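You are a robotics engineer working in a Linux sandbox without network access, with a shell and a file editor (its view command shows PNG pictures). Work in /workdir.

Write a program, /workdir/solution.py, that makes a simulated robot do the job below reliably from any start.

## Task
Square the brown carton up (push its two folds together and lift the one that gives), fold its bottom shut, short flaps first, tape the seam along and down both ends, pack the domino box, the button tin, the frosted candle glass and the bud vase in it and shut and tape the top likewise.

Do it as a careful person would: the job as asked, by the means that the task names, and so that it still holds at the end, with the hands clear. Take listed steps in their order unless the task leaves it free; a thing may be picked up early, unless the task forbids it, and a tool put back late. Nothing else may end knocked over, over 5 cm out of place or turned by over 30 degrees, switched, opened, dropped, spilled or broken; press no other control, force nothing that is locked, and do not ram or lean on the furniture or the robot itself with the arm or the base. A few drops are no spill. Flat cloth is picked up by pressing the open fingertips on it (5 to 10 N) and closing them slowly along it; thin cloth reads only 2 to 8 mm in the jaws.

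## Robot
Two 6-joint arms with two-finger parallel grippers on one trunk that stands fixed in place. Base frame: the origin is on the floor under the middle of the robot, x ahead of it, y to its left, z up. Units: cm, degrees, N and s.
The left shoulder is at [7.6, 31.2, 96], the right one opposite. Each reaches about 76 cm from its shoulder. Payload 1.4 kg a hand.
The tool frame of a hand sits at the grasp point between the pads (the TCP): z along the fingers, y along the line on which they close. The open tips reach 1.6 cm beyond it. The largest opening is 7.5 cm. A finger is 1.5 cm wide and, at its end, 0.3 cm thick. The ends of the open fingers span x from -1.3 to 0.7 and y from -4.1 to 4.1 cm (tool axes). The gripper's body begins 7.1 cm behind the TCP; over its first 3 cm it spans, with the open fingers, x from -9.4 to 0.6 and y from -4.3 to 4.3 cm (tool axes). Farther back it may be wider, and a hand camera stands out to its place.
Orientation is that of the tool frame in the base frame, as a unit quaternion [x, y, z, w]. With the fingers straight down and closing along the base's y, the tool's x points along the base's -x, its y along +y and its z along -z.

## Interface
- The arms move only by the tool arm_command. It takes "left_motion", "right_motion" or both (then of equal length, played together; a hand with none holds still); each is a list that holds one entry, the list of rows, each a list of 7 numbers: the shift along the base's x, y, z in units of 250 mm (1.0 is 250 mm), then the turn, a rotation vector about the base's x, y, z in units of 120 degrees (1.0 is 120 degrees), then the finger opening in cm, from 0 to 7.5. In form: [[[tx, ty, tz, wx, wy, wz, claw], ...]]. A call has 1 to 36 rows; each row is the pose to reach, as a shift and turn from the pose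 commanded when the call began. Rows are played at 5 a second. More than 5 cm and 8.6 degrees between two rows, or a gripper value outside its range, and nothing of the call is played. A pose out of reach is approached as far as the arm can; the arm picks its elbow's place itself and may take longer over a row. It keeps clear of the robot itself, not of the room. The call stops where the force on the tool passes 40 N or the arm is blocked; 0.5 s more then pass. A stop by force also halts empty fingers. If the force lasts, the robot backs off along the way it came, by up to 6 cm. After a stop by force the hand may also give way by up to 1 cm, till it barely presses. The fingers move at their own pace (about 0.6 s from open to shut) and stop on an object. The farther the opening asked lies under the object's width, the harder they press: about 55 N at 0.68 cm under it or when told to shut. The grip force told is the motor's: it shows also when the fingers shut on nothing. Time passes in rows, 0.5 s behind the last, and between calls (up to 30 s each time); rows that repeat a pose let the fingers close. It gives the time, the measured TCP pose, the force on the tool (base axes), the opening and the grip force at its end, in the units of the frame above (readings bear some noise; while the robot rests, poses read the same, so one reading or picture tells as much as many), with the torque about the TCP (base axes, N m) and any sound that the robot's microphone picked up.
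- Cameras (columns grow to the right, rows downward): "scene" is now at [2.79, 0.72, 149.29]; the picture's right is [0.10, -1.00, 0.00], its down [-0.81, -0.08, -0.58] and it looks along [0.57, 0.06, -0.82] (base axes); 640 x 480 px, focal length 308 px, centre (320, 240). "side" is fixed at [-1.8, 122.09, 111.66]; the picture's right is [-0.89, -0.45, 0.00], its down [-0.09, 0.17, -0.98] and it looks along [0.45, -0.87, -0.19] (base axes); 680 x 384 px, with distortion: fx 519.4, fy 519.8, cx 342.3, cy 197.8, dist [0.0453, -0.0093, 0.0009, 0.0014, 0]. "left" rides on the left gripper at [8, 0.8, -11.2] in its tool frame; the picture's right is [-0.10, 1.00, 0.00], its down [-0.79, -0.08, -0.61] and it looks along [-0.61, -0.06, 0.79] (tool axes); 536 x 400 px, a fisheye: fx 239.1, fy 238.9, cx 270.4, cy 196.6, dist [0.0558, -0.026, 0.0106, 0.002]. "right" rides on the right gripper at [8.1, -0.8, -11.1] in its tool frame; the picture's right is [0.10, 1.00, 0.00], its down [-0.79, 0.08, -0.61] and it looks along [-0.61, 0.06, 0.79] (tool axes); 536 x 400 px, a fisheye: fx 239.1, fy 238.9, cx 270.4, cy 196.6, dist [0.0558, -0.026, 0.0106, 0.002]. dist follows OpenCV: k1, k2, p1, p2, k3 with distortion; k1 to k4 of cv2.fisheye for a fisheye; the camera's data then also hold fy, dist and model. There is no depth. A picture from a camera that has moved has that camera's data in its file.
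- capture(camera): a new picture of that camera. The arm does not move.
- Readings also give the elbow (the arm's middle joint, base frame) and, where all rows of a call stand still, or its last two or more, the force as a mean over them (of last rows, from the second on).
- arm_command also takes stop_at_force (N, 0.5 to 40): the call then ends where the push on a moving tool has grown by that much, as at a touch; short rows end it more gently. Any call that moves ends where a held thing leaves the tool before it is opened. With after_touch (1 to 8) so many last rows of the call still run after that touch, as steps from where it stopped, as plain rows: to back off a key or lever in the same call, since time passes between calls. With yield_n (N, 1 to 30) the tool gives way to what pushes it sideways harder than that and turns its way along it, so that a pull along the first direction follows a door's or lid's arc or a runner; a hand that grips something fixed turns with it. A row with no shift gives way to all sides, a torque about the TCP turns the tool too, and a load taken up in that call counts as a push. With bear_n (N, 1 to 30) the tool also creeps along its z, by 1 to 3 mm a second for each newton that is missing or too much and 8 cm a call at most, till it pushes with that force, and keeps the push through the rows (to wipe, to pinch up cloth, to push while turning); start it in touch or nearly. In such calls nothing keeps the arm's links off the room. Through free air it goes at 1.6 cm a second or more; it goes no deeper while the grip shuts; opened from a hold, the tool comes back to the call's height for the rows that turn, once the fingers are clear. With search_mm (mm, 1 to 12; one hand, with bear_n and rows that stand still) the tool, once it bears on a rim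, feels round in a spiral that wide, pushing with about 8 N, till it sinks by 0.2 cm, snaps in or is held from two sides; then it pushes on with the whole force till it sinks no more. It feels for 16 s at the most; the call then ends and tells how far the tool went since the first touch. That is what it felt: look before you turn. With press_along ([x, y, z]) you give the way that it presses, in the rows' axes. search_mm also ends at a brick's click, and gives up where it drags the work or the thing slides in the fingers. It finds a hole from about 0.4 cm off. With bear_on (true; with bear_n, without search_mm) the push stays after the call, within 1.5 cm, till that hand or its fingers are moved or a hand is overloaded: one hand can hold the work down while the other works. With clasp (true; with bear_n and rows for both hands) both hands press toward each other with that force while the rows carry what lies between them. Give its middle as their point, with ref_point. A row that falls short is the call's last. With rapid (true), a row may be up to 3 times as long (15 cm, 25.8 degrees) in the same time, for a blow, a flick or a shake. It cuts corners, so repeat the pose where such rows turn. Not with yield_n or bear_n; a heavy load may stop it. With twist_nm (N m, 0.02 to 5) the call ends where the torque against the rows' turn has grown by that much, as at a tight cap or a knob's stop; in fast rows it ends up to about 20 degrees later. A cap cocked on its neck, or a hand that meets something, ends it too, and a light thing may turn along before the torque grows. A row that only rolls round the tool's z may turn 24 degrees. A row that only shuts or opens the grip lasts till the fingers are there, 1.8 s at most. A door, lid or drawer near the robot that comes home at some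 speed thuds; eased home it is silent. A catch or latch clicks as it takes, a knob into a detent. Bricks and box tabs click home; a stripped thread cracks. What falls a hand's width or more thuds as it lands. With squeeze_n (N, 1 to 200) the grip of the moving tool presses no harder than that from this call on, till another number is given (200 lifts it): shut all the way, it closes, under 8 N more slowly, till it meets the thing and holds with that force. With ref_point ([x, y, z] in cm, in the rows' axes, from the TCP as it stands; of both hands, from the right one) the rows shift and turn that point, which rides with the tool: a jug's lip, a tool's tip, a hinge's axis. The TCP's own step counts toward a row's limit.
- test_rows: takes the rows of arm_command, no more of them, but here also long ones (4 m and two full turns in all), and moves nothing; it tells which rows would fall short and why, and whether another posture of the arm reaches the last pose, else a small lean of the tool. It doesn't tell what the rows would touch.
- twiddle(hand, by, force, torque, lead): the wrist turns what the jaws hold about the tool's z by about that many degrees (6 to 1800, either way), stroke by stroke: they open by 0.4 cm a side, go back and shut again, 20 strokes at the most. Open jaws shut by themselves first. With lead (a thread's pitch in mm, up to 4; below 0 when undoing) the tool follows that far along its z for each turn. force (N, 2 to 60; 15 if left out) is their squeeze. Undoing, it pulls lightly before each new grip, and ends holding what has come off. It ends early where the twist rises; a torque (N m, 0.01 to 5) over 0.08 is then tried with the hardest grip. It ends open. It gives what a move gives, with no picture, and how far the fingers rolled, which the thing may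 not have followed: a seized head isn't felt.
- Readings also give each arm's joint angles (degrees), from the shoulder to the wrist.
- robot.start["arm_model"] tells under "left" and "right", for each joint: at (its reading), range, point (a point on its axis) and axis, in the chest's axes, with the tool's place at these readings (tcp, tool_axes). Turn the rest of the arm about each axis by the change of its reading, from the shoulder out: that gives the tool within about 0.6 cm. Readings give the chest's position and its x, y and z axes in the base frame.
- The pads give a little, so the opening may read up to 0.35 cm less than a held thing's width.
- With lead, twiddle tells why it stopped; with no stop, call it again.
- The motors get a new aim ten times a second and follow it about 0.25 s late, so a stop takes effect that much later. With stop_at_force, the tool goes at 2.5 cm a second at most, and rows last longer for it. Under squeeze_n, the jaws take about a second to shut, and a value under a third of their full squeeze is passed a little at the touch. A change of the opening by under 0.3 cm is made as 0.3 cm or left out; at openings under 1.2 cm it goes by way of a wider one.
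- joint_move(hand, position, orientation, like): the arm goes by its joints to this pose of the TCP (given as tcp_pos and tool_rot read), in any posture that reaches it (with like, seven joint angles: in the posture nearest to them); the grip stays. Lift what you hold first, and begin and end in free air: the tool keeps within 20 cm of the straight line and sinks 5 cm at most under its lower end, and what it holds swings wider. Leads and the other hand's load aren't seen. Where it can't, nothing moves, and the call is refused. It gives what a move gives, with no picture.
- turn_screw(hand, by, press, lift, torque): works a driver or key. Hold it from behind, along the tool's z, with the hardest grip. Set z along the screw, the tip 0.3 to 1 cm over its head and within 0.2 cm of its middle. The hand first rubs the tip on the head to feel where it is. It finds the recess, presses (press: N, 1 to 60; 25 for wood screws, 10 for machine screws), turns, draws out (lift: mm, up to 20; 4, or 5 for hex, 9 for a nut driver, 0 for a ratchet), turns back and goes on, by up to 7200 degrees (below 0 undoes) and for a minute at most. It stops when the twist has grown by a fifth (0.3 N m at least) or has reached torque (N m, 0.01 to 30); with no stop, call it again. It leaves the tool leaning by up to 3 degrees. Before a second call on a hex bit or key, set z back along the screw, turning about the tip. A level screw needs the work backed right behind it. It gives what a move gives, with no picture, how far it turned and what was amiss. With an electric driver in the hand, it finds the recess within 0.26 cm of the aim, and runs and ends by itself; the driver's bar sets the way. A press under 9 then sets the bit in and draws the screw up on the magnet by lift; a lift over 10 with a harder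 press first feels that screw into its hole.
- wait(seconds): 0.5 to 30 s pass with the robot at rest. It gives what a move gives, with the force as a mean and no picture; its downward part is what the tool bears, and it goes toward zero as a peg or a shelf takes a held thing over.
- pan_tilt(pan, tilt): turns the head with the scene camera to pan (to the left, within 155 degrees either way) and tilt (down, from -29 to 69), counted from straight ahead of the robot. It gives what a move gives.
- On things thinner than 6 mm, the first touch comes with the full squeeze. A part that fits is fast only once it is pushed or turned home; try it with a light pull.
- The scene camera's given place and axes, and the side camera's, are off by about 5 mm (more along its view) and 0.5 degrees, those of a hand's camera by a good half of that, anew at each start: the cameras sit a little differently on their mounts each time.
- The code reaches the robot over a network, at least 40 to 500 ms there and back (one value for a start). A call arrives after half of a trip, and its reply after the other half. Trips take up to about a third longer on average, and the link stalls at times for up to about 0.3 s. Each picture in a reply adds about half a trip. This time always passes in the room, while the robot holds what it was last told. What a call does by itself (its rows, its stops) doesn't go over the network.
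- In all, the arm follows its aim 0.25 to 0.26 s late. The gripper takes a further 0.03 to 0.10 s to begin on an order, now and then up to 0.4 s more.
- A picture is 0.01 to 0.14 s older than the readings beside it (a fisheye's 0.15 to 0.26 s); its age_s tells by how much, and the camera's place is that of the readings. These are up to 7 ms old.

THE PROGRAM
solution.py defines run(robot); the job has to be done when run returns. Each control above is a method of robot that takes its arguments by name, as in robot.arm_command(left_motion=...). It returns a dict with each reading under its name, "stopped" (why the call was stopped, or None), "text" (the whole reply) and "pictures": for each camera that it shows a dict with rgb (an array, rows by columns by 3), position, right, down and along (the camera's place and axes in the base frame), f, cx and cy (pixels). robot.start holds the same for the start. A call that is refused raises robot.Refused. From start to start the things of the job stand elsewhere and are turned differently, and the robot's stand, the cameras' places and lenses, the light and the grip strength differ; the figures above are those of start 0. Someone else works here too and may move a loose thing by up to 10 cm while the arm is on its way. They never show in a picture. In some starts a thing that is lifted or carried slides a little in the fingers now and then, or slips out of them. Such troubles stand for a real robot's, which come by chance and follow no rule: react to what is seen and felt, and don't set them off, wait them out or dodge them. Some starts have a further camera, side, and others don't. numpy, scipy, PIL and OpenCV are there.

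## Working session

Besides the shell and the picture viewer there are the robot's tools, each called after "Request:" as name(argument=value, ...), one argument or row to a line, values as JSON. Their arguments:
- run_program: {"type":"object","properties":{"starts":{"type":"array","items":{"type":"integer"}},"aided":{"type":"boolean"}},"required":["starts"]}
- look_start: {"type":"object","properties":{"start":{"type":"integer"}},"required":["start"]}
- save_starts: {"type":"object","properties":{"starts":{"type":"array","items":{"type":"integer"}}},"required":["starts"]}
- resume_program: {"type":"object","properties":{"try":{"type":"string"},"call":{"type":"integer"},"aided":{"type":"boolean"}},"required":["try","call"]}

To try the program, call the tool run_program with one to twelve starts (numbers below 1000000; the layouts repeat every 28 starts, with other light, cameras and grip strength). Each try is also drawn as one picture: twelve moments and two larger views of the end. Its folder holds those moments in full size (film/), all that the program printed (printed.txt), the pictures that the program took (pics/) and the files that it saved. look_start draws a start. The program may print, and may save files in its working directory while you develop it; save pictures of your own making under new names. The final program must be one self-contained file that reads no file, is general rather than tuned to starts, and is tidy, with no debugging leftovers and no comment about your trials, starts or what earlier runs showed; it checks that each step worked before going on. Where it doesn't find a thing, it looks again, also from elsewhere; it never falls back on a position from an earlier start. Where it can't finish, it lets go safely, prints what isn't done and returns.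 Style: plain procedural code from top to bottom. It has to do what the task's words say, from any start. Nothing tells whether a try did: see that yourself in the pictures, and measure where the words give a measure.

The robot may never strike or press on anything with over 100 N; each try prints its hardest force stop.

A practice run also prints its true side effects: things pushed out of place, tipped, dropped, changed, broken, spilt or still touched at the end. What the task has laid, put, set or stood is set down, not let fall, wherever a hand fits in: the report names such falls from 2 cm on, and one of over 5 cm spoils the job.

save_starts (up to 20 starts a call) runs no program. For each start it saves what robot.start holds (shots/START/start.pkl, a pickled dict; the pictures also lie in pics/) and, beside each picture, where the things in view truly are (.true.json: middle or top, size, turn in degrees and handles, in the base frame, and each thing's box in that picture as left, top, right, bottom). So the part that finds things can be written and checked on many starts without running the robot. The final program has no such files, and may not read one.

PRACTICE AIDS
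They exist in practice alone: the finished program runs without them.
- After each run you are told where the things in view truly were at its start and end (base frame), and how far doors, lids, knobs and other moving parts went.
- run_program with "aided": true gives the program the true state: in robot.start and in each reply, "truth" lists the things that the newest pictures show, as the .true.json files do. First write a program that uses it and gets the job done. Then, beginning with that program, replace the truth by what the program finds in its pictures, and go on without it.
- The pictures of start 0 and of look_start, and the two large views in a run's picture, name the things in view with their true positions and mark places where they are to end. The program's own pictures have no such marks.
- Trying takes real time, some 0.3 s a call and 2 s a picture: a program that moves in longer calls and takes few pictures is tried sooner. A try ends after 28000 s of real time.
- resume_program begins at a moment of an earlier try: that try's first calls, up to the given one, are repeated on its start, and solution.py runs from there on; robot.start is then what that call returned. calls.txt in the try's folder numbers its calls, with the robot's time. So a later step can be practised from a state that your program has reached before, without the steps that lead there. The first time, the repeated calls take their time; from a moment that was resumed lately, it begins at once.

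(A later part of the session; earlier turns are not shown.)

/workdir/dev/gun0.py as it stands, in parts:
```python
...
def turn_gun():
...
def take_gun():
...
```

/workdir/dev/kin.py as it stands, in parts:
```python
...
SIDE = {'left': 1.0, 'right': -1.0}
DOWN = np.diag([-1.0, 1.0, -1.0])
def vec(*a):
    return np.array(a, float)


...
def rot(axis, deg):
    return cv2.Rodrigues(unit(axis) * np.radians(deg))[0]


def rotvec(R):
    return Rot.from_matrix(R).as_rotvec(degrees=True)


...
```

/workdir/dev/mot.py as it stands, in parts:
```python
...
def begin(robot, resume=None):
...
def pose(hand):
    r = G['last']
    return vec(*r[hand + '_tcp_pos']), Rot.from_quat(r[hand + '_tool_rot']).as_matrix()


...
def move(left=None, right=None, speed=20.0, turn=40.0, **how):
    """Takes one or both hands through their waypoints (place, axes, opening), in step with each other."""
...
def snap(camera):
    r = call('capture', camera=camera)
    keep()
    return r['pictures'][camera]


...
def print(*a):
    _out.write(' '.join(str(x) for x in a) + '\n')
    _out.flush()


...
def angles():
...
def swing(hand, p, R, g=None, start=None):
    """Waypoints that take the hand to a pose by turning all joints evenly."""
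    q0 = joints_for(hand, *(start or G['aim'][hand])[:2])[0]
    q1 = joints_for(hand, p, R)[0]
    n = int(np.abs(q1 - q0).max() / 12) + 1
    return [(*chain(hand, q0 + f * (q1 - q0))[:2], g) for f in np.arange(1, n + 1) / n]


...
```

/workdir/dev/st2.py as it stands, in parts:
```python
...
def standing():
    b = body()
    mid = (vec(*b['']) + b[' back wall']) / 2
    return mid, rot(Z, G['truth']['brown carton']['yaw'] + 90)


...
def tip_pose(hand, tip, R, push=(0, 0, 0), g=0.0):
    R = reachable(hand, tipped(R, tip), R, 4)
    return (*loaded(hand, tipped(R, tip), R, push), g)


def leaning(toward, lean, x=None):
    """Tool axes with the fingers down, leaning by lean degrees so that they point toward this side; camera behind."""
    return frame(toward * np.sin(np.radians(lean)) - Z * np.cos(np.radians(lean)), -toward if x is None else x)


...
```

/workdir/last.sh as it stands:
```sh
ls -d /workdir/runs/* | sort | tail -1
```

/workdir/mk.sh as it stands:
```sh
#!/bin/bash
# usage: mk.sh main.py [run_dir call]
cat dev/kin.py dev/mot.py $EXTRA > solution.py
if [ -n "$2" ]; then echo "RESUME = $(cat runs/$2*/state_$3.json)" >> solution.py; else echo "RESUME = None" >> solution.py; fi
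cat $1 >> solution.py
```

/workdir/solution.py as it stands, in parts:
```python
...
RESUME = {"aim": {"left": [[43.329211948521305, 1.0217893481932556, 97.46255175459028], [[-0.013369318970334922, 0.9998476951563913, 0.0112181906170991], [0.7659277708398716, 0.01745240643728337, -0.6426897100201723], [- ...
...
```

```bash
cd /workdir; cat dev/st1.py dev/st2.py dev/main.py
```

```text
def tipped(R, tip):
    return tip - 1.5 * R[:, 2]


def panels(c, B, up=(0, 0, 0, 0), low=(0, 0, 0, 0)):
    """Boxes of the walls and flaps of a square carton; flaps in the order +x, -x, +y, -y."""
    out = {}
    for k, (n, far, half, hinge) in enumerate(((X, 11.17, 7.5, 4.7), (-X, 11.17, 7.5, 4.7), (Y, 7.67, 11, 5.1), (-Y, 7.67, 11, 5.1))):
        along = np.cross(Z, n)
        out['wall%d' % k] = (c + B @ n * far, B @ np.column_stack([n, along, Z]), vec(0.18, half, hinge))
        for name, s, angles in (('up', 1, up), ('low', -1, low)):
            if angles[k] is None:
                continue
            a = np.radians(angles[k])
            d = s * np.cos(a) * Z - np.sin(a) * n
            out[name + str(k)] = (c + B @ (n * far + s * hinge * Z + 3.75 * d), B @ np.column_stack([np.cross(along, d), along, d]), vec(0.18, half - 0.35, 3.75))
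    return out


def clear(hand, p, R, g, boxes, skip=()):
    b = hand_balls(hand, p, R, g)
    gaps = {n: gap_to_box(b, *box) for n, box in boxes.items() if n not in skip}
    gaps['table'] = (b[:, 2] - b[:, 3]).min() - 74
    gaps['body'] = (np.maximum(b[:, 0] - 16.5, b[:, 2] - 91.5) - b[:, 3]).min() + 1
    gaps['room'] = joints_for(hand, p, R)[1] / 5
    n = min(gaps, key=gaps.get)
    return round(gaps[n], 1), n


def square():
    c, A = cframe()
    W = lambda x, y, z: c + A @ vec(x, y, z)
    g = 0.7
    RL = A @ rot(X, -28) @ DOWN
    RR = A @ rot(X, 28) @ DOWN
    TL = lambda y, z: tipped(RL, W(0, y, z))
    TR = lambda y, z: tipped(RR, W(0, y - 0.44 * g, z + 0.23 * g))
    move(left=[(TL(12.4, 16), RL, 0), (TL(12.4, 2), RL, 0)], right=[(TR(-27.4, 16), RR, g), (TR(-27.4, 2), RR, g)])
    move(left=(TL(12.4, -1), RL, 0), right=(TR(-27.4, -1), RR, g), speed=3)
    pl, pr = pose('left')[0] - 1.4 * A[:, 1], pose('right')[0] + 1.4 * A[:, 1]
    steps = ((14, 4, 4, 0), (14, 4, 0, 2.5), (24, 3, 0, 2.5))
    move(left=[(*loaded('left', pl, RL, A @ vec(0, -F, -dl)), 0) for F, dl, dr, lift in steps],
         right=[(*loaded('right', pr + lift * Z, RR, A @ vec(0, F, -dr)), g) for F, dl, dr, lift in steps], speed=5)
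    angles()
    shift = lambda a: -A[:, 1] * np.interp(a, (20, 80), (0, 9))
    arc = lambda a: W(0, -11 - 15 * np.cos(np.radians(a)), 15 * np.sin(np.radians(a))) + shift(a)
    off = pr - arc(2)
    for pairs in (((20, 16), (30, 10), (42, 7)), ((55, 6), (70, 5), (80, 5))):
        move(left=[(*loaded('left', pl + shift(a), RL, -(F + 3) * A[:, 1] - 2 * Z), 0) for a, F in pairs], right=[(*loaded('right', arc(a) + off, RR, F * unit(W(0, 11, 0) + shift(a) - arc(a))), g) for a, F in pairs], speed=8)
        angles()
        print('span', np.linalg.norm(pose('left')[0] - pose('right')[0]).round(1), np.linalg.norm(pl - pr).round(1))
    move(right=[(*loaded('right', arc(88) + off, RR, A @ vec(0, 3, -12)), g)], speed=8); angles()
    pl = pose('left')[0]
    move(left=[(pl + A @ vec(0, 2, 1), RL, 0), (pl + A @ vec(0, 4, 12), RL, 0), (pl + A @ vec(-6, 12, 20), RL, 0)], speed=12); angles()
    for seg in (((96, 3, 18), (106, 2, 16), (118, 1, 10), (130, 1, 7), (138, 0, 6)),):
        move(right=[(*loaded('right', arc(a) + off, RR, A @ vec(0, H, -N)), g) for a, H, N in seg], speed=6); angles()
    snap('scene')
    move(right=[(arc(a) + off + 0.5 * Z, RR, g) for a in (120, 105, 90, 75)], speed=8); angles()
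    move(right=(arc(60) + off + 6 * Z, RR, g)); angles()


def lying():
    c, A = cframe()
    return c + 7.85 * Z, np.column_stack([A[:, 1], -Z, -A[:, 0]])


def inward(hand, e, i=55):
    return frame(rot(Y, e) @ rot(Z, -SIDE[hand] * i) @ X, -SIDE[hand] * Y)


def eased(hand, tip, R, margin=5):
    """The nearest pose with its fingertips at tip that leaves the wrist joints some room."""
    for _ in range(4):
        q = joints_for(hand, tipped(R, tip), R)[0]
        q[3:] = np.clip(q[3:], LOW[3:] + margin, HIGH[3:] - margin)
        R = chain(hand, q)[1]
    return tipped(R, tip), R


def body():
    """Middle and axes of the tube from the truth of its walls."""
    T = {t['name']: t for t in G['last'].get('truth') or []}
    return {k: T['brown carton' + k]['centre'] for k in ('', ' back wall', ' left wall', ' right wall') if 'brown carton' + k in T}


def tilt(c, yaw, land, to=None, g=3.0, F=10, lead=2.0):
    A = rot(Z, yaw)
    to = c if to is None else to
    def hands(mid, turned, gap, push):
        out = {}
        for h, s in SIDE.items():
            tip = mid + A @ rot(Y, turned) @ vec(-lead, s * gap, 0)
            out[h] = (*loaded(h, *eased(h, tip, A @ inward(h, 22 + turned)), -s * push * A[:, 1] + 0.08 * push * Z), g)
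        return out
    def go(steps, **how):
        move(**{h: [s[h] for s in steps] for h in SIDE}, **how)
    high = hands(c + 12 * Z, 0, 16, 0)
    for h in SIDE:
        for w in swing(h, *high[h]): check(h, *w[:2], g)
        check(h, *hands(c, 0, 14.5, 0)[h])
    move(**{h: swing(h, *high[h]) for h in SIDE})
    go([hands(c, 0, 14.5, 0)], speed=12)
    go([hands(c, 0, 11.6, 0), hands(c, 0, 11.6, F)], speed=4); print(body())
    top = vec(*c[:2], 90)
    end = vec(*to[:2], 90)
    go([hands(top, 0, 11.6, F)], speed=8); print(body())
    go([hands(end, 0, 11.6, F)], speed=8); print('shifted', body())
    for t in (5, 10, 20, 45, 70, 90):
        go([hands(end, t, 11.6, F)], speed=8, turn=25); print(t, body())
    go([hands(vec(*to[:2], land + 1.5), 90, 11.6, F)], speed=8)
    go([hands(vec(*to[:2], land - 0.8), 90, 11.6, F)], speed=3); print(body())
    go([hands(vec(*to[:2], land - 0.5), 90, 11.6, 0), hands(vec(*to[:2], land), 90, 15, 0)], speed=4); print(body())


def flap_grip(A, hinge, e, s=5.0, lean=45):
    d = A @ rot(Y, e) @ X
    return hinge - s * d, frame(d * np.cos(np.radians(lean)) + A[:, 1] * np.sin(np.radians(lean)), d)


def stand(hinge, yaw, to, to_yaw, depth=17.7, hand='right'):
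    A, B = rot(Z, yaw), rot(Z, to_yaw)
    e = 42
    p, R = flap_grip(A, hinge, e)
    n = A @ rot(Y, e) @ Z
    low = lambda x, z: hinge + A @ vec(x, 0, z) - 1.6 * R[:, 2] + 3.75 * n
    for w in (low(-10.5, 6), low(-10.5, -2), p): check(hand, w, R, 7.5)
    move(**{hand: swing(hand, low(-10.5, 6), R, 7.5)})
    move(**{hand: [(low(-10, -2), R, 7.5), (low(-6.5, -1.8), R, 7.5), (p + 0.8 * Z, R, 7.5)]}, speed=7); angles()
    move(**{hand: [(None, None, 0)] * 5}, squeeze_n=30); angles()
    end = vec(*to, 74 + depth) + 7.5 * B[:, 0]
    move(**{hand: [(*flap_grip(A, hinge + 5 * Z, 65), 0), (*flap_grip(B, end + B @ vec(-8, 0, 6.5), 90), 0), (*flap_grip(B, end + B @ vec(-1, 0, 3.5), 95), 0)]}, speed=8, turn=30); angles()
    move(**{hand: [(*flap_grip(B, end + B @ vec(-1, 0, 1.0), 95), 0), (*flap_grip(B, end + B @ vec(0, 0, -1), 95), 0)]}, speed=4); angles()


def standing():
    b = body()
    mid = (vec(*b['']) + b[' back wall']) / 2
    return mid, rot(Z, G['truth']['brown carton']['yaw'] + 90)


def poke(hinge, out, a, lean, s=5.0, push=0.0, hand='left', g=6.0):
    """Pose with the shut fingertips on a flap's outer face, the flap being folded in by a degrees."""
    a = np.radians(a)
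    d, n = -out * np.sin(a) + Z * np.cos(a), out * np.cos(a) + Z * np.sin(a)
    R = frame(-out * np.sin(np.radians(lean)) - Z * np.cos(np.radians(lean)), out)
    return (*loaded(hand, tipped(R, hinge + s * d + 0.5 * n), R, -push * n), g)


def cam_pose(hand, hinge, A, inw, up, lean, pitch, push=0.0, along=0.0):
    out = SIDE[hand] * A[:, 1]
    d = A @ rot(Y, pitch) @ X
    R = frame(d * np.cos(np.radians(lean)) - out * np.sin(np.radians(lean)), out)
    a = np.arctan2(inw, up)
    return (*loaded(hand, tipped(R, hinge - inw * out + up * Z + along * A[:, 0]), R, -push * (out * np.cos(a) + Z * np.sin(a))), 0)


def pinch_pose(hinge, out, a, pitch=60, s=5.0, along=0.0):
    """Pose of a hand that pinches a flap folded in by a degrees; the hand leans along the hinge toward the robot."""
    a = np.radians(a)
    d = -out * np.sin(a) + Z * np.cos(a)
    t = np.cross(Z, out)
    t = t * np.sign(t[0])
    z = t * np.cos(np.radians(pitch)) - d * np.sin(np.radians(pitch))
    return hinge + s * d + along * t, frame(z, -t - 0.01 * d)


def wrist():
    r = G['last']
    print('      M', r['left_moment'], r['right_moment'])


def tip_pose(hand, tip, R, push=(0, 0, 0), g=0.0):
    R = reachable(hand, tipped(R, tip), R, 4)
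    return (*loaded(hand, tipped(R, tip), R, push), g)


def leaning(toward, lean, x=None):
    """Tool axes with the fingers down, leaning by lean degrees so that they point toward this side; camera behind."""
    return frame(toward * np.sin(np.radians(lean)) - Z * np.cos(np.radians(lean)), -toward if x is None else x)


def flap_point(hinge, out, a, s=5.5):
    a = np.radians(a)
    d, n = -out * np.sin(a) + Z * np.cos(a), out * np.cos(a) + Z * np.sin(a)
    return hinge + s * d + 0.5 * n, n
def run(robot):
    begin(robot, RESUME)
    snap('scene')
    p, R = pose('right')[0], G['aim']['right'][1]
    move(right=[(p, R, 0)] + [(p, R, 4)] * 3 + [(p + vec(0, -8, 5), rot(Y, -8) @ R, 4)], speed=8)
    snap('scene'); angles()
    mid, A = standing()
    ax, ay = A[:, 0], A[:, 1]
    # right short flap
    RL = leaning(-ay, 45)
    stop = mid + 11.7 * ay + 3.2 * Z
    hinge = mid - 11.2 * ay + 4.7 * Z
    tip = flap_point(hinge, -ay, 0)[0]
    move(left=[tip_pose('left', stop + 4 * ay + 7 * Z, RL, g=6), tip_pose('left', stop + 3 * ay, RL, g=6)],
         right=[tip_pose('right', tip - 4 * ay + 5 * Z, leaning(ay, 45), g=3), tip_pose('right', tip - 3 * ay, leaning(ay, 45), g=3)])
    def go(hand, hinge, out, steps, R, g, other):
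        ways = []
        for a, lean, F in steps:
            p, n = flap_point(hinge, out, a)
            ways.append(tip_pose(hand, p, R(lean), -F * n, g))
        move(**{hand: ways, ('left' if hand == 'right' else 'right'): other}, speed=5); angles()
    back = tip_pose('left', stop, RL, -2 * ay, 6)
    for seg in (((0, 45, 1),), ((20, 45, 3),), ((45, 45, 3),), ((65, 42, 3),), ((90, 38, 3),), ((115, 32, 3), (140, 24, 4))):
        go('right', hinge, -ay, seg, lambda l: leaning(ay, l), 3, back)
    go('right', hinge, -ay, ((110, 30, 0), (60, 35, 0), (10, 40, 0)), lambda l: leaning(ay, l), 3, tip_pose('left', stop + 3 * ay, RL, g=6))
    snap('scene'); angles()
```

View /workdir/start0/pics/000_scene.png

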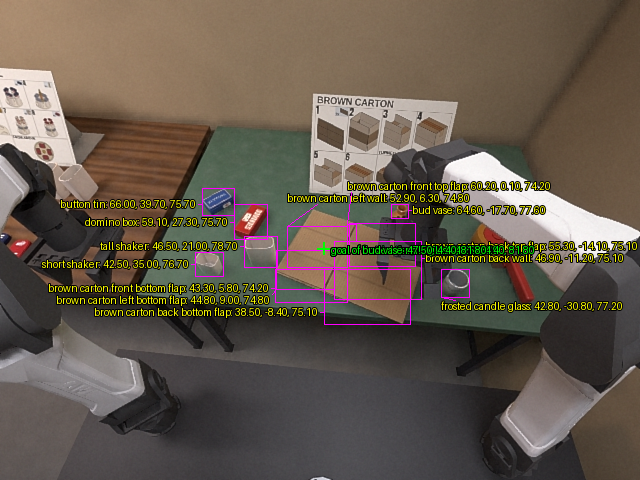

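```bash
cd /workdir; cat tl.py vw.py mont.py lg py; cat dev/gun0.py; ls runs | tail -5; cat runs/052*/log.txt | cut -c1-260
```

```text
import json,glob,cv2,numpy as np,pickle
exec(open('/workdir/dev/kin.py').read());exec(open('/workdir/dev/cam.py').read())
from mont import mont
np.set_printoptions(suppress=True,linewidth=200,precision=2)
def load(f):
    p=json.load(open(f[:-4]+'.json'))
    p={k:(np.array(v) if isinstance(v,list) else v) for k,v in p.items()}
    p['rgb']=cv2.imread(f)[...,::-1].copy();return p
def pics(run,cam=''):
    return sorted(glob.glob(f'/workdir/runs/{run}*/pics/*{cam}.png'),key=lambda f:int(f.split('/')[-1].split('_')[0]))
def bgr(a): return np.ascontiguousarray(a[...,::-1])
def gam(a,g=0.6): return (255*(a/255.)**g).astype(np.uint8)
def pin(p,target,fov=30,n=400,up=Z):
    a=unit(np.asarray(target,float)-p['position']);u=unit(np.cross(a,up));v=np.cross(a,u)
    s=np.linspace(-1,1,n)*np.tan(np.radians(fov/2))
    return plane_view(p,p['position']+a,u,v,s,s)
def rec(run):
    f=open(glob.glob(f'/workdir/runs/{run}*/rec.pkl')[0],'rb');o=[]
    while 1:
        try:o.append(pickle.load(f))
        except EOFError: return o
def trace(run,a=0,b=999,names=('left wall',)):
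    for e in rec(run):
        if a<=e['n']<=b:
            r=e['r'];T=e['truth'];c=T.get('brown carton',{})
            print(e['n'],r['time'],'L',r['left_tcp_pos'],r['left_force'],'R',r['right_tcp_pos'],r['right_force'],[T.get('brown carton '+n,{}).get('now') for n in names],c.get('centre'),c.get('yaw'),c.get('tilt'))
def truth(s):
    T={}
    for f in glob.glob(f'/workdir/shots/{s}/pics/*.true.json'):
        t=json.load(open(f))
        for e in (t if isinstance(t,list) else t['things']): T[e['name']]=e
    return T
import sys,subprocess
from tl import *
# vw.py N [cols] [cam]: the last N pictures of the last run
r=subprocess.check_output(['bash','/workdir/last.sh']).decode().strip().split('/')[-1][:3]
n=int(sys.argv[1]);cols=int(sys.argv[2]) if len(sys.argv)>2 else 2;cam=sys.argv[3] if len(sys.argv)>3 else ''
fs=pics(r,cam)[-n:]
mont([bgr(gam(load(f)['rgb'],0.7)) for f in fs],'v/a.png',cols,labels=[f.split('/')[-1] for f in fs])
import sys,cv2,numpy as np
def mont(files,out,cols=3,crop=None,scale=1.0,labels=None):
    ims=[]
    for i,f in enumerate(files):
        im=cv2.imread(f) if isinstance(f,str) else f
        if crop: im=im[crop[1]:crop[3],crop[0]:crop[2]]
        if scale!=1: im=cv2.resize(im,None,fx=scale,fy=scale,interpolation=cv2.INTER_CUBIC if scale>1 else cv2.INTER_AREA)
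        im=im.copy()
        lab=labels[i] if labels else (f[-28:] if isinstance(f,str) else str(i))
        cv2.putText(im,lab,(3,14),0,0.45,(0,255,255),1)
        ims.append(im)
    h=max(i.shape[0] for i in ims);w=max(i.shape[1] for i in ims)
    rows=(len(ims)+cols-1)//cols
    M=np.zeros((rows*h,cols*w,3),np.uint8)
    for k,im in enumerate(ims):
        r,c=divmod(k,cols);M[r*h:r*h+im.shape[0],c*w:c*w+im.shape[1]]=im
    cv2.imwrite(out,M)
#!/bin/bash
# lg [n]: compact tail of the last log
tail -n ${1:-40} $(bash /workdir/last.sh)/log.txt | sed -e 's/ \+/ /g' -e 's/\[ /[/g' -e 's/\. / /g' -e 's/\.\]/]/g' -e 's/ \]/]/g' | cut -c1-${2:-200}
#!/bin/bash
cd /workdir; PYTHONPATH=$PYTHONPATH:/workdir exec python "$@"
GRIP = vec(-5.3, -1.72, -0.7)
ROLLER = vec(14.1, -5.1, 0)
BACK = DOWN @ rot(Z, 180)


def gun_pose(roller, a, theta):
    t = np.radians(theta)
    u = -np.cos(t) * a - np.sin(t) * Z
    v = -np.sin(t) * a + np.cos(t) * Z
    B = np.column_stack([u, v, np.cross(u, v)])
    return roller + B @ (GRIP - ROLLER), B @ BACK


def roller_now():
    p, R = pose('right')
    return p + R @ BACK.T @ (ROLLER - GRIP)


def settle(hand, p, R, g, n=2, speed=6):
    ap, aR = G['aim'][hand][:2]
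    for _ in range(n):
        mp, mR = pose(hand)
        ap, aR = ap + 0.9 * (p - mp), Rot.from_rotvec(0.9 * rotvec(R @ mR.T), degrees=True).as_matrix() @ aR
        move(**{hand: (ap, aR, g)}, speed=speed)


def turn_gun():
    t = G['truth']['red tape gun']
    B = rot(Z, t['yaw'])
    p = vec(*t['centre']) + B @ vec(-8.5, -1.72, -0.7)
    move(right=[(p + 12 * Z, B @ DOWN, 6), (p + 2 * Z, B @ DOWN, 6)])
    move(right=(p - 0.3 * Z, B @ DOWN, 6), speed=4)
    move(right=[(None, None, 0)] * 3)
    p2 = p + vec(1, -8, 0)
    R2 = rot(Z, 48) @ DOWN
    move(right=[(p + 4 * Z, None, 0), (p2 + 4 * Z, R2, 0), (p2 + 0.3 * Z, R2, 0)], speed=8, turn=30)
    move(right=[(None, None, 6)] * 3)
    move(right=(p2 + 12 * Z, R2, 6))
    tell('gun')


def take_gun():
    t = G['truth']['red tape gun']
    B = rot(Z, t['yaw'])
    p = vec(*t['centre']) + B @ GRIP
    move(right=[(p + 12 * Z, rot(Z, -90) @ B @ DOWN, 6), (p + 12 * Z, B @ BACK, 6), (p + 2 * Z, B @ BACK, 6)])
    settle('right', p + 1.5 * Z, B @ BACK, 6, 1)
    ap, aR, _ = G['aim']['right']
    move(right=(ap - 1.7 * Z, aR, 6), speed=3)
    move(right=[(None, None, 0)] * 4)
    tell('gun')
    move(right=(G['aim']['right'][0] + 14 * Z, None, 0), speed=8)
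    tell('gun')


WEIGHT = 4.5
COM = BACK.T @ (vec(3.0, -0.5, 0) - GRIP)
AT = BACK.T @ (ROLLER - GRIP)


def gun_aim(roller, a, theta, push=(0, 0, 0)):
    p, R = gun_pose(roller, a, theta)
    up = WEIGHT * Z
    return (*loaded('right', p, R, vec(*push) + up, AT, np.cross(R @ (COM - AT) / 100, up)), 0)
048_start30
049_start30
050_start30
051_start30
052_start30
OUT OF REACH right 1 [ 14.  53.  30.  87.  45. -70.]
#32  t=61.7 | R p[ 51.2 -17.6 102.6] e[-0.1  0.1 -0.8] r[ 1.  3. -1.] F[7. 0. 3.] g3.98/0  
      wall 87.4 bot FBLR 0 -8 101 -0 top 1 0 0 - C [35.7, -8.1, 86.6] -90.0 90 I [43.4, -8.1, 91.1] -90.0
#34  t=63.5 | L p[43.4  7.7 91.5] e[0.1 0.4 0.6] r[ 1. -0.  1.] F[-1.  1.  2.] g6.02/0 | R p[ 43.5 -24.4  98.6] e[ 0.1 -0.2  0.7] r[-0. -1. -0.] F[ 1. -1.  1.] g2.99/0  
#35  t=64.8 | L p[42.9  4.3 91.3] e[-0.4  0.9 -0. ] r[1. 0. 0.] F[-4.  3.  0.] g6.02/0 | R p[ 43.4 -21.4  97.5] e[ 0.1 -0.6 -0.5] r[-1.  1.  0.] F[ 5. -3.  1.] g2.99/0  
      wall 87.4 bot FBLR 0 -8 92 2 top 1 - 0 0 C [35.7, -8.5, 86.6] -88.0 90 I [43.3, -8.3, 91.1] -88.0
#36  t=66.0 | L p[43.2  4.8 91.2] e[-0.1  1.3 -0.2] r[2. 0. 1.] F[-4.  5. -0.] g6.02/0 | R p[ 43.6 -19.7  97.1] e[ 0.4 -1.4 -0.6] r[-2.  0. -1.] F[ 5. -5.  3.] g2.99/0  
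      wall 87.4 bot FBLR 0 -8 91 12 top 1 - 0 0 C [35.8, -8.2, 86.9] -87.0 90 I [43.5, -7.8, 91.4] -87.0
#37  t=67.2 | L p[43.3  5.5 90.8] e[-0.   2.  -0.5] r[4. 1. 2.] F[-4.  6. -0.] g6.02/0 | R p[ 43.4 -19.1  95.4] e[ 0.4 -2.4 -0.8] r[-4.  0. -2.] F[ 5. -8.  2.] g2.99/0  
      wall 87.4 bot FBLR 0 -8 90 15 top 1 - -0 0 C [35.9, -7.4, 86.7] -87.0 90 I [43.6, -7.0, 91.1] -87.0
#38  t=68.1 | L p[43.3  6.  90.6] e[-0.   2.6 -0.7] r[5. 1. 3.] F[-4.  7. -0.] g6.02/0 | R p[ 43.5 -18.8  94. ] e[ 0.5 -3.1 -0.5] r[-5. -0. -2.] F[  4. -10.   3.] g2.99/0  
      wall 87.4 bot FBLR 0 -8 90 10 top - 0 -0 0 C [36.0, -6.9, 86.6] -86.0 90 I [43.7, -6.4, 91.1] -86.0
#39  t=69.3 | L p[43.2  6.2 90.6] e[-0.1  2.7 -0.7] r[5. 1. 3.] F[-3.  8.  1.] g6.02/0 | R p[ 43.4 -18.8  92.4] e[ 0.4 -3.3  0.3] r[-5. -1. -2.] F[  3. -10.   7.] g2.99/0  
      wall 87.4 bot FBLR 0 -8 90 13 top 1 - -0 0 C [36.1, -6.8, 86.6] -86.0 90 I [43.7, -6.2, 91.1] -86.0
#40  t=71.1 | L p[43.2  6.2 90.6] e[-0.1  2.7 -0.7] r[5. 1. 3.] F[-3.  7.  1.] g6.02/0 | R p[ 43.4 -18.8  92.4] e[ 0.7 -0.6  4.5] r[ 3. -4. -2.] F[-1. -7. 22.] g2.99/0  
      wall 87.4 bot FBLR 0 -8 90 23 top 0 - -0 0 C [36.1, -6.8, 86.6] -86.0 90 I [43.8, -6.2, 91.1] -86.0
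#41  t=74.7 | L p[43.6  7.8 90.3] e[ 0.2  0.5 -0.6] r[1. 0. 1.] F[ 2. -1.  1.] g6.02/0 | R p[ 43.3 -20.3  97.2] e[-0.1 -0.1 -0.7] r[-1.  1. -1.] F[-2.  1. -2.] g2.99/0  
      wall 87.4 bot FBLR 0 -8 90 8 top - 1 -0 0 C [36.0, -5.2, 86.6] -87.0 90 I [43.6, -4.8, 91.1] -87.0
      wall 87.4 bot FBLR 0 -8 90 8 top - 1 -0 0 C [36.0, -5.2, 86.6] -87.0 90 I [43.6, -4.8, 91.1] -87.0
```

```bash
cd /workdir; cat > dev/st3.py <<'EOF'


def press(hand, mid, A, out, tip, lean, push, g):
    """Pose with the fingertips at tip (outward, along the hinge, up; from the box's middle), pushing (inward, down)."""
    out = A @ out
    p = mid + tip[0] * out + tip[1] * np.cross(Z, out) + tip[2] * Z
    return tip_pose(hand, p, leaning(-out, lean), -push[0] * out - push[1] * Z, g)


def on_flap(hand, mid, A, out, a, lean, F, g, s=5.5, along=0.0, drag=2.0):
    far, high = (11.2, 4.7) if abs(out[1]) > 0.5 else (7.7, 5.1)
    c, n = np.cos(np.radians(a)), np.sin(np.radians(a))
    return press(hand, mid, A, out, (far - s * n + 0.5 * c, along, high + s * c + 0.5 * n), lean, (F * c, F * n), g)


def steer(mid, A, to, B, F=5):
    def hands(mid, A, gap, z, F):
        return {h: press(h, mid, A, s * Y, (gap, 0, z), 45, (F, 0), 6) for h, s in SIDE.items()}
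    def go(steps, **how):
        move(**{h: [s[h] for s in steps] for h in SIDE}, **how)
    go([hands(mid, A, 15, 9, 0), hands(mid, A, 14, 1, 0)])
    spin = rotvec(B @ A.T)[2]
    go([hands(mid, A, 11.7, 1, 0), hands(mid, A, 11.7, 1, F)] + [hands(mid + f * (to - mid), rot(Z, f * spin) @ A, 11.7, 1, F) for f in np.linspace(0, 1, 5)[1:]], speed=6, turn=20); angles()
    go([hands(to, B, 14, 1, 0), hands(to, B, 15, 12, 0)], speed=10); angles()
EOF
cat > dev/main.py <<'EOF'
def run(robot):
    begin(robot, RESUME)
    snap('scene')
    mid, A = standing()
    go = lambda **k: (move(**k), angles())
    back = lambda F, gap=11.7, z=3.2: press('left', mid, A, Y, (gap, 0, z), 45, (F, 0), 6)
    flap = lambda h, a, lean, F: on_flap(h, mid, A, SIDE[h] * Y, a, lean, F, 4)
    move(left=[back(0, 15.5, 10), back(0, 14.5)], right=[press('right', mid, A, -Y, (15.5, 0, 15), 45, (0, 0), 4), press('right', mid, A, -Y, (14.5, 0, 10.5), 45, (0, 0), 4)])
    go(left=[back(1), back(4)], right=[flap('right', 0, 45, 2), flap('right', 10, 45, 6)], speed=5)
    go(left=back(4), right=flap('right', 30, 45, 7), speed=5)
    go(left=back(3), right=flap('right', 55, 42, 7), speed=5)
    go(left=[back(1), back(0)], right=[flap('right', 80, 38, 6), flap('right', 95, 36, 5)], speed=5)
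    go(left=[back(0, 14, 10), flap('left', 50, 40, 0), flap('left', 95, 36, 3)], speed=12)
    for a, lean in ((115, 30), (135, 22), (152, 15)):
        go(left=flap('left', a, lean, 5), right=flap('right', a, lean, 5), speed=5)
    snap('scene')
    go(**{h: [flap(h, 110, 30, 0), flap(h, 60, 35, 0), flap(h, 10, 40, 0)] for h in SIDE}, speed=10)
    mid, A = standing()
    steer(mid, A, vec(43, -8, mid[2]), rot(Z, 35))
    snap('scene'); angles()
    mid, A = standing()
    out = {'left': X, 'right': -X}
    both = lambda steps: {h: [on_flap(h, mid, A, out[h], a, lean, F, 4) for a, lean, F in steps] for h in SIDE}
    move(**{h: [press(h, mid, A, [Y, -Y][h == 'right'], (15, 0, 16), 45, (0, 0), 4)] + swing(h, *press(h, mid, A, out[h], (13, 0, 16), 45, (0, 0), 4), start=press(h, mid, A, [Y, -Y][h == 'right'], (15, 0, 16), 45, (0, 0), 4)) for h in SIDE})
    move(**{h: press(h, mid, A, out[h], (12, 0, 11), 45, (0, 0), 4) for h in SIDE})
    for seg in (((0, 45, 2), (10, 45, 6)), ((30, 45, 7),), ((55, 45, 7),), ((75, 48, 7), (92, 50, 8))):
        go(**both(seg), speed=5)
    snap('scene')
    go(**both(((60, 48, 0), (10, 45, 0))), speed=8)
    snap('scene'); angles()
EOF
EXTRA="dev/st1.py dev/st2.py dev/st3.py" ./mk.sh dev/main.py 052 32; ls runs/052*/state*
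```

```text
runs/052_start30/state_31.json
runs/052_start30/state_32.json
runs/052_start30/state_33.json
runs/052_start30/state_34.json
runs/052_start30/state_35.json
runs/052_start30/state_36.json
runs/052_start30/state_37.json
runs/052_start30/state_38.json
runs/052_start30/state_39.json
runs/052_start30/state_40.json
runs/052_start30/state_41.json
runs/052_start30/state_42.json
```

Request:
resume_program(
  try="052_start30",
  call=32,
  aided=true,
)

```text
start 30: the program ran to its end; ended at 102 s after 25 calls; force stops 0; side effects: sold carton back bottom is still touched; picture: runs/053_start30/film.png
truly, at the start (base frame, cm): brown carton middle [45.9, 0.6, 74.2], turned -94.0 degrees; domino box middle [76.9, 38.0, 75.7], turned -177.0 degrees; brown carton inside top [41.4, 0.9, 81.8], turned -94.0 degrees; button tin middle [66.2, 24.9, 75.7], turned 152.0 degrees; frosted candle glass middle [71.4, -9.8, 77.2], turned 155.0 degrees; bud vase middle [73.3, -26.9, 77.6], turned -66.0 degrees; brown carton back bottom flap middle [35.9, -13.7, 75.1], turned to 0.0 degrees (shut 90.0, open 0.0); brown carton front bottom flap middle [37.0, 1.2, 74.2], turned to 0.0 degrees (shut 90.0, open 0.0); brown carton left bottom flap middle [37.6, 4.7, 74.8], turned to 0.0 degrees (shut 90.0, open 0.0); short shaker middle [42.5, 40.0, 76.7], turned -101.0 degrees; brown carton back wall middle [44.7, -14.4, 75.1], turned to 178.0 degrees (shut 90.0, open 0.0); brown carton left wall middle [46.1, 4.1, 74.8], turned to 2.0 degrees (shut 90.0, open 0.0); tall shaker middle [46.5, 26.0, 78.7], turned -81.0 degrees; brown carton back top flap middle [53.6, -15.0, 75.1], turned to 0.0 degrees (shut 90.0, open 0.0); brown carton front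 top flap middle [54.7, -0.1, 74.2], turned to 0.0 degrees (shut 90.0, open 0.0); brown carton left top flap middle [54.6, 3.4, 74.8], turned to 0.0 degrees (shut 90.0, open 0.0)
truly, at the end (base frame, cm): brown carton middle [39.6, -10.5, 86.6], turned -51.0 degrees; domino box middle [76.9, 38.0, 75.7], turned -177.0 degrees; brown carton inside top [45.6, -5.7, 91.1], turned -51.0 degrees; button tin middle [66.2, 24.9, 75.7], turned 152.0 degrees; frosted candle glass middle [71.4, -9.8, 77.2], turned 155.0 degrees; bud vase middle [73.3, -26.9, 77.6], turned -66.0 degrees; brown carton back bottom flap middle [49.7, -3.2, 94.1], turned to 50.6 degrees (shut 90.0, open 0.0); brown carton front bottom flap middle [39.7, -10.5, 95.5], turned to 1.5 degrees (shut 90.0, open 0.0); brown carton left bottom flap middle [41.0, -0.3, 91.4], turned to 88.7 degrees (shut 90.0, open 0.0); brown carton right bottom flap middle [50.6, -11.5, 91.3], turned to 89.3 degrees (shut 90.0, open 0.0); brown carton back wall middle [51.9, -1.3, 86.6], turned to 92.6 degrees (shut 90.0, open 0.0); brown carton left wall middle [38.7, 2.7, 86.6], turned to 87.4 degrees (shut 90.0, open 0.0); brown carton right wall middle [52.9, -14.6, 86.6], turned to 87.4 degrees (shut 90.0, open 0.0); brown carton front top flap middle [39.6, -10.6, 77.8], turned to -0.3 degrees (shut 90.0, open 0.0); brown carton back top flap middle [51.6, -1.6, 77.8], turned to 6.8 degrees (shut 90.0, open 0.0); brown carton left top flap middle [38.7, 2.7, 78.1], turned to 0.0 degrees (shut 90.0, open 0.0)
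truly, parts that move: brown carton back bottom flap turns from 90 (shut) to 0 (open) degrees: 0 at the start, -30.1 to 88.7 on the way, 50.6 at the end; brown carton front bottom flap turns from 90 (shut) to 0 (open) degrees: 0 at the start, 0 to 9.7 on the way, 1.5 at the end; brown carton left bottom flap turns from 90 (shut) to 0 (open) degrees: 0 at the start, 0 to 163 on the way, 88.7 at the end; brown carton back wall turns from 90 (shut) to 0 (open) degrees: 178 at the start, 45 to 178 on the way, 92.6 at the end; brown carton left wall turns from 90 (shut) to 0 (open) degrees: 2 at the start, 2 to 135 on the way, 87.4 at the end; brown carton back top flap turns from 90 (shut) to 0 (open) degrees: 0 at the start, -0.4 to 19.1 on the way, 6.8 at the end; brown carton front top flap turns from 90 (shut) to 0 (open) degrees: 0 at the start, -11.9 to 5.4 on the way, -0.3 at the end; brown carton left top flap turns from 90 (shut) to 0 (open) degrees: 0 at the start, 0 to 0 on the way, 0 at the end
```

```bash
cd /workdir; ./lg 60 200
```

```text
#34 t=63.5 | L p[43.4 7.5 91.5] e[0 0.4 0.6] r[1 -0 1] F[-1 0 1] g6.02/0 | R p[43.3 -24.2 98.9] e[-0 -0.1 0.7] r[-0 -1 0] F[0 0 1] g3.98/0 
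#35 t=65.4 | L p[42.9 4.5 91.2] e[-0.3 1.9 -0.5] r[3 1 2] F[-4 6 -0] g6.02/0 | R p[43.3 -20 97.4] e[0.3 -2 -1] r[-4 1 -1] F[5 -4 2] g3.98/0 
 wall 87.4 bot FBLR 0 -8 93 12 top 1 - 0 0 C [36.0, -8.4, 86.6] -88.0 90 I [43.6, -8.0, 91.1] -88.0
#36 t=66.6 | L p[43 4.5 91.2] e[-0.3 1.9 -0.5] r[3 1 2] F[-4 6 0] g6.02/0 | R p[43.4 -18.2 96.5] e[0.6 -1.7 -0.6] r[-3 -0 -1] F[5 -6 3] g3.98/0 
 wall 87.4 bot FBLR 0 -8 93 33 top 1 - 0 0 C [36.0, -8.4, 86.6] -87.0 90 I [43.7, -8.0, 91.1] -87.0
#37 t=67.8 | L p[43 4.5 91.2] e[-0.3 1.5 -0.3] r[2 1 2] F[-3 5 -1] g6.02/0 | R p[43.4 -16.7 95.3] e[0.8 -1.2 0.6] r[-0 -2 -1] F[4 -4 5] g3.98/0 
 wall 87.4 bot FBLR 0 -8 93 56 top 1 - 0 0 C [36.0, -8.4, 86.6] -87.0 90 I [43.7, -8.0, 91.1] -87.0
#38 t=69.4 | L p[43 4.6 91.2] e[-0.3 0.3 0.3] r[0 0 -0] F[-3 2 -0] g6.02/0 | R p[43.4 -15.8 92.8] e[0.8 0.1 1.9] r[2 -3 0] F[1 -2 6] g3.98/0 
 wall 87.4 bot FBLR 0 -8 81 96 top 1 - 0 0 C [36.0, -8.4, 86.6] -87.0 90 I [43.7, -8.0, 91.1] -87.0
#39 t=71.9 | L p[42.5 -1.2 92] e[-0.3 -0.1 0.9] r[-1 -0 -1] F[-5 3 -0] g4.01/0 
 wall 87.4 bot FBLR 0 -8 105 97 top 1 - 0 0 C [36.0, -8.4, 86.6] -87.0 90 I [43.7, -8.0, 91.1] -87.0
#40 t=73.3 | L p[42.9 -0.8 90] e[0.4 -1.3 1.6] r[-4 -2 -1] F[-4 2 2] g4.01/0 | R p[43.2 -15.5 91.2] e[0.7 1.3 2] r[4 -3 1] F[-0 1 5] g3.98/0 
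 wall 87.4 bot FBLR 0 -8 128 115 top 1 - 0 0 C [36.0, -8.4, 86.6] -87.0 90 I [43.7, -8.0, 91.1] -87.0
#41 t=74.4 | L p[42.8 0 88.7] e[0.2 -1.8 1.3] r[-5 -1 -1] F[-5 2 1] g4.01/0 | R p[43 -16.3 89.2] e[0.5 1.8 1.3] r[5 -2 1] F[0 2 3] g3.98/0 
 wall 87.4 bot FBLR 0 -8 147 142 top 1 - 0 0 C [36.0, -8.4, 86.6] -87.0 90 I [43.7, -8.0, 91.1] -87.0
#42 t=75.5 | L p[43 1.3 88] e[0.3 -1.9 1] r[-5 -2 -1] F[-6 2 -1] g4.01/0 | R p[42.9 -17.7 88.1] e[0.3 1.8 0.7] r[5 -1 1] F[-3 2 1] g3.98/0 
 wall 87.4 bot FBLR 0 -8 162 164 top 1 - 0 0 C [36.0, -8.4, 86.6] -87.0 90 I [43.7, -8.0, 91.1] -87.0
#44 t=78.2 | L p[44 3.2 97.1] e[0.7 -0.1 -0.9] r[1 0 1] F[6 -3 2] g4.01/0 | R p[43.3 -20.4 96.7] e[-0 -0.3 -1.3] r[-1 2 -1] F[-0 0 -1] g3.98/0 
 wall 87.4 bot FBLR 0 -8 100 - top 1 0 0 - C [36.0, -8.4, 86.6] -87.0 90 I [43.7, -8.0, 91.1] -87.0
#45 t=79.7 | L p[42.8 7.1 89.1] e[-0.1 0.5 0.4] r[1 0 0] F[-1 0 1] g6.02/0 | R p[44.2 -23.9 89.3] e[-0.3 -0.5 0.6] r[-1 0 -0] F[-0 0 1] g5.98/0 
#46 t=83.7 | L p[35.2 2.8 87.7] e[-2.2 2.4 -3.4] r[7 7 -1] F[2 3 -1] g6.02/0 | R p[49.7 -18.5 89.1] e[1.7 -2 -0] r[-2 -4 -1] F[1 -5 1] g5.98/0 
 wall 87.4 bot FBLR -0 -8 93 - top 1 0 0 - C [37.1, -11.1, 86.7] -55.0 90 I [43.4, -6.8, 91.1] -55.0
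#47 t=86.1 | L p[33.9 4.8 99.1] e[0.2 -0.4 -0.6] r[-0 -1 -0] F[-1 -1 -1] g6.02/0 | R p[51.5 -21 98.5] e[-0 0.1 -1.3] r[1 2 -0] F[-1 0 -2] g5.98/0 
 wall 87.4 bot FBLR -0 -8 91 - top 1 0 0 - C [37.1, -11.1, 86.6] -55.0 90 I [43.5, -6.8, 91.1] -55.0
 wall 87.4 bot FBLR -0 -8 91 - top 1 0 0 - C [37.1, -11.1, 86.6] -55.0 90 I [43.5, -6.8, 91.1] -55.0
#49 t=91.0 | L p[53.6 0.6 104.6] e[-0.2 -0.4 0.6] r[-2 -0 1] F[-5 3 -4] g4.01/0 | R p[31.9 -15.2 103.6] e[-0.2 -0.1 -0] r[-1 1 2] F[4 0 3] g3.98/0 
#50 t=91.9 | L p[53 0.6 99.9] e[-0.2 0.1 1] r[1 -1 -1] F[-3 1 0] g4.01/0 | R p[32.3 -14.8 98.8] e[-0.6 -0.3 0.1] r[-1 1 1] F[0 -0 2] g3.98/0 
#51 t=94.6 | L p[48.8 -2.7 99.3] e[2.8 1.6 1.6] r[1 -7 3] F[-1 6 -1] g4.01/0 | R p[36.3 -12 97.8] e[-2.5 -1.6 -2.4] r[-4 6 0] F[-7 -5 -1] g3.98/0 
 wall 87.4 bot FBLR 8 18 91 91 top 1 1 0 0 C [37.6, -12.2, 86.6] -50.0 90 I [43.5, -7.3, 91.1] -50.0
#52 t=96.0 | L p[48 -3.1 98.7] e[4.1 1.8 2.6] r[-0 -9 3] F[4 5 4] g4.01/0 | R p[36.8 -11.9 95.8] e[-2.8 -2.1 -2.6] r[-5 7 0] F[-8 -7 -2] g3.98/0 
 wall 87.4 bot FBLR 9 28 91 88 top -0 2 0 0 C [38.0, -11.8, 86.6] -49.0 90 I [43.9, -6.8, 91.1] -49.0
#53 t=97.3 | L p[47.5 -3.2 97.2] e[4.1 1.6 3.3] r[-1 -10 2] F[1 6 4] g4.01/0 | R p[36.8 -11.8 93.3] e[-2.7 -2 -1.5] r[-4 6 0] F[-9 -8 2] g3.98/0 
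 wall 87.4 bot FBLR 10 45 91 89 top -2 5 0 0 C [38.4, -11.6, 86.6] -49.0 90 I [44.2, -6.6, 91.1] -49.0
#54 t=99.5 | L p[48.1 -2.7 93.8] e[3.3 0.6 4.1] r[-1 -10 1] F[-2 5 6] g4.01/0 | R p[38.2 -10.5 92.2] e[1.1 0.7 4] r[3 -4 1] F[-10 -9 20] g3.98/0 
 wall 87.4 bot FBLR 2 87 91 90 top -12 19 0 0 C [39.9, -10.2, 86.5] -49.0 91 I [45.8, -5.2, 90.8] -49.0
#56 t=102.2 | L p[49.2 -2.5 97.3] e[-0.2 -0.2 -1.2] r[0 2 0] F[4 -2 1] g4.01/0 | R p[36.6 -11.7 97.4] e[-0.2 0 -0.8] r[-0 1 -0] F[-0 1 -3] g3.98/0 
 wall 87.4 bot FBLR 2 51 89 89 top -0 7 0 - C [39.6, -10.5, 86.6] -51.0 90 I [45.6, -5.7, 91.1] -51.0
 wall 87.4 bot FBLR 2 51 89 89 top -0 7 0 - C [39.6, -10.5, 86.6] -51.0 90 I [45.6, -5.7, 91.1] -51.0
```

```bash
cd /workdir; cat >> dev/st3.py <<'EOF'


def tip_of(hand):
    p, R = pose(hand)
    return p + 1.5 * R[:, 2]


def fold(hand, mid, A, out, goal, F):
    other = 'left' if hand == 'right' else 'right'
    far, high = (11.2, 4.7) if abs(out[1]) > 0.5 else (7.7, 5.1)
    back = lambda F, gap=0.5, z=3.2: press(other, mid, A, -out, (far + gap, 0, z), 45, (F, 0), 6)
    move(**{hand: [press(hand, mid, A, out, (far + 4.5, 0, 16), 45, (0, 0), 4), press(hand, mid, A, out, (far + 3.5, 0, 11.5), 45, (0, 0), 4)], other: [back(0, 4.5, 16), back(0, 3)]})
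    move(**{hand: on_flap(hand, mid, A, out, 0, 45, 3, 4, 6.2), other: back(2)}, speed=6)
    a = 0
    for _ in range(12):
        to = min(a + 20, goal + 3)
        move(**{hand: on_flap(hand, mid, A, out, to, 45, F, 4, np.interp(to, (20, 70), (6.2, 5.7))), other: back(max(0, F * np.cos(np.radians(to)) - 2))}, speed=6)
        d = tip_of(hand) - mid
        reached = np.degrees(np.arctan2(far - d @ A @ out, d[2] - high)) + 5
        print('   reached', round(reached), 'F', F); angles()
        if reached > goal - 4:
            break
        F += 2 if reached - a < 10 else -1 if reached - a > 24 else 0
        a = max(a, reached)
    move(**{hand: [on_flap(hand, mid, A, out, 50, 45, 0, 4), press(hand, mid, A, out, (far + 2, 0, 16), 45, (0, 0), 4)], other: [back(0, 3), back(0, 4.5, 16)]}, speed=12); angles()
EOF
cat > dev/main.py <<'EOF'
def run(robot):
    begin(robot, RESUME)
    snap('scene')
    mid, A = standing()
    fold('left', mid, A, X, 90, 9)
    mid, A = standing()
    fold('right', mid, A, -X, 90, 9)
    mid, A = standing()
    snap('scene'); angles()
    hold = lambda z, F, g: press('left', mid, A, Y, (5, 0, z), 45, (0, F), g)
    move(left=swing('left', *hold(16, 0, 6)), right=swing('right', vec(42, -38, 97), DOWN, 6))
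    move(left=[hold(9.5, 0, 6), hold(7.5, 12, 6)], speed=6); angles()
    move(left=[hold(6, 18, 4.5), hold(6, 20, 3.5)], speed=6); angles()
    snap('scene')
    turn_gun()
    take_gun()
    snap('scene'); angles()
EOF
EXTRA="dev/st1.py dev/st2.py dev/st3.py dev/gun0.py" ./mk.sh dev/main.py 053 49
```

```text
(no output)
```

Request:
resume_program(
  try="053_start30",
  call=49,
  aided=true,
)

```text
start 30: the program ran to its end; ended at 157 s after 43 calls; force stops 0; side effects: sold carton back bottom is still touched; tape gun is still touched; picture: runs/054_start30/film.png
truly, at the start (base frame, cm): brown carton middle [45.9, 0.6, 74.2], turned -94.0 degrees; domino box middle [76.9, 38.0, 75.7], turned -177.0 degrees; brown carton inside top [41.4, 0.9, 81.8], turned -94.0 degrees; button tin middle [66.2, 24.9, 75.7], turned 152.0 degrees; frosted candle glass middle [71.4, -9.8, 77.2], turned 155.0 degrees; bud vase middle [73.3, -26.9, 77.6], turned -66.0 degrees; brown carton back bottom flap middle [35.9, -13.7, 75.1], turned to 0.0 degrees (shut 90.0, open 0.0); brown carton front bottom flap middle [37.0, 1.2, 74.2], turned to 0.0 degrees (shut 90.0, open 0.0); brown carton left bottom flap middle [37.6, 4.7, 74.8], turned to 0.0 degrees (shut 90.0, open 0.0); short shaker middle [42.5, 40.0, 76.7], turned -101.0 degrees; brown carton back wall middle [44.7, -14.4, 75.1], turned to 178.0 degrees (shut 90.0, open 0.0); brown carton left wall middle [46.1, 4.1, 74.8], turned to 2.0 degrees (shut 90.0, open 0.0); tall shaker middle [46.5, 26.0, 78.7], turned -81.0 degrees; brown carton back top flap middle [53.6, -15.0, 75.1], turned to 0.0 degrees (shut 90.0, open 0.0); brown carton front top flap middle [54.7, -0.1, 74.2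], turned to 0.0 degrees (shut 90.0, open 0.0); brown carton left top flap middle [54.6, 3.4, 74.8], turned to 0.0 degrees (shut 90.0, open 0.0)
truly, at the end (base frame, cm): brown carton middle [37.6, -13.6, 86.6], turned -46.0 degrees; domino box middle [76.9, 38.0, 75.7], turned -177.0 degrees; brown carton inside top [43.2, -8.3, 91.1], turned -46.0 degrees; button tin middle [66.2, 24.9, 75.7], turned 152.0 degrees; frosted candle glass middle [71.4, -9.8, 77.2], turned 155.0 degrees; bud vase middle [73.3, -26.9, 77.6], turned -66.0 degrees; brown carton left bottom flap middle [38.2, -3.3, 91.3], turned to 90.1 degrees (shut 90.0, open 0.0); red tape gun middle [51.1, -44.6, 86.3], turned 50.0 degrees; brown carton left wall middle [35.7, -0.4, 86.6], turned to 87.4 degrees (shut 90.0, open 0.0); brown carton back bottom flap middle [46.4, -6.1, 91.7], turned to 90.3 degrees (shut 90.0, open 0.0); brown carton front bottom flap middle [37.7, -13.5, 95.5], turned to 1.3 degrees (shut 90.0, open 0.0); brown carton back wall middle [49.2, -3.5, 86.6], turned to 92.6 degrees (shut 90.0, open 0.0); brown carton right bottom flap middle [48.6, -13.8, 91.3], turned to 90.0 degrees (shut 90.0, open 0.0); brown carton left top flap middle [35.7, -0.4, 78.2], turned to 0.0 degrees (shut 90.0, open 0.0); brown carton front top flap middle [37.7, -13.5, 77.8], turned to 2.4 degrees (shut 90.0, open 0.0); brown carton back top flap middle [49.2, -3.5, 77.8], turned to -0.4 degrees (shut 90.0, open 0.0)
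truly, parts that move: brown carton back bottom flap turns from 90 (shut) to 0 (open) degrees: 0 at the start, -8.1 to 90.3 on the way, 90.3 at the end; brown carton front bottom flap turns from 90 (shut) to 0 (open) degrees: 0 at the start, 0 to 13.4 on the way, 1.3 at the end; brown carton left bottom flap turns from 90 (shut) to 0 (open) degrees: 0 at the start, 0 to 163 on the way, 90.1 at the end; brown carton back wall turns from 90 (shut) to 0 (open) degrees: 178 at the start, 92.5 to 178 on the way, 92.6 at the end; brown carton left wall turns from 90 (shut) to 0 (open) degrees: 2 at the start, 2 to 87.5 on the way, 87.4 at the end; brown carton back top flap turns from 90 (shut) to 0 (open) degrees: 0 at the start, -1.1 to 10.8 on the way, -0.4 at the end; brown carton front top flap turns from 90 (shut) to 0 (open) degrees: 0 at the start, -0.2 to 3.2 on the way, 2.4 at the end; brown carton left top flap turns from 90 (shut) to 0 (open) degrees: 0 at the start, 0 to 0 on the way, 0 at the end
```

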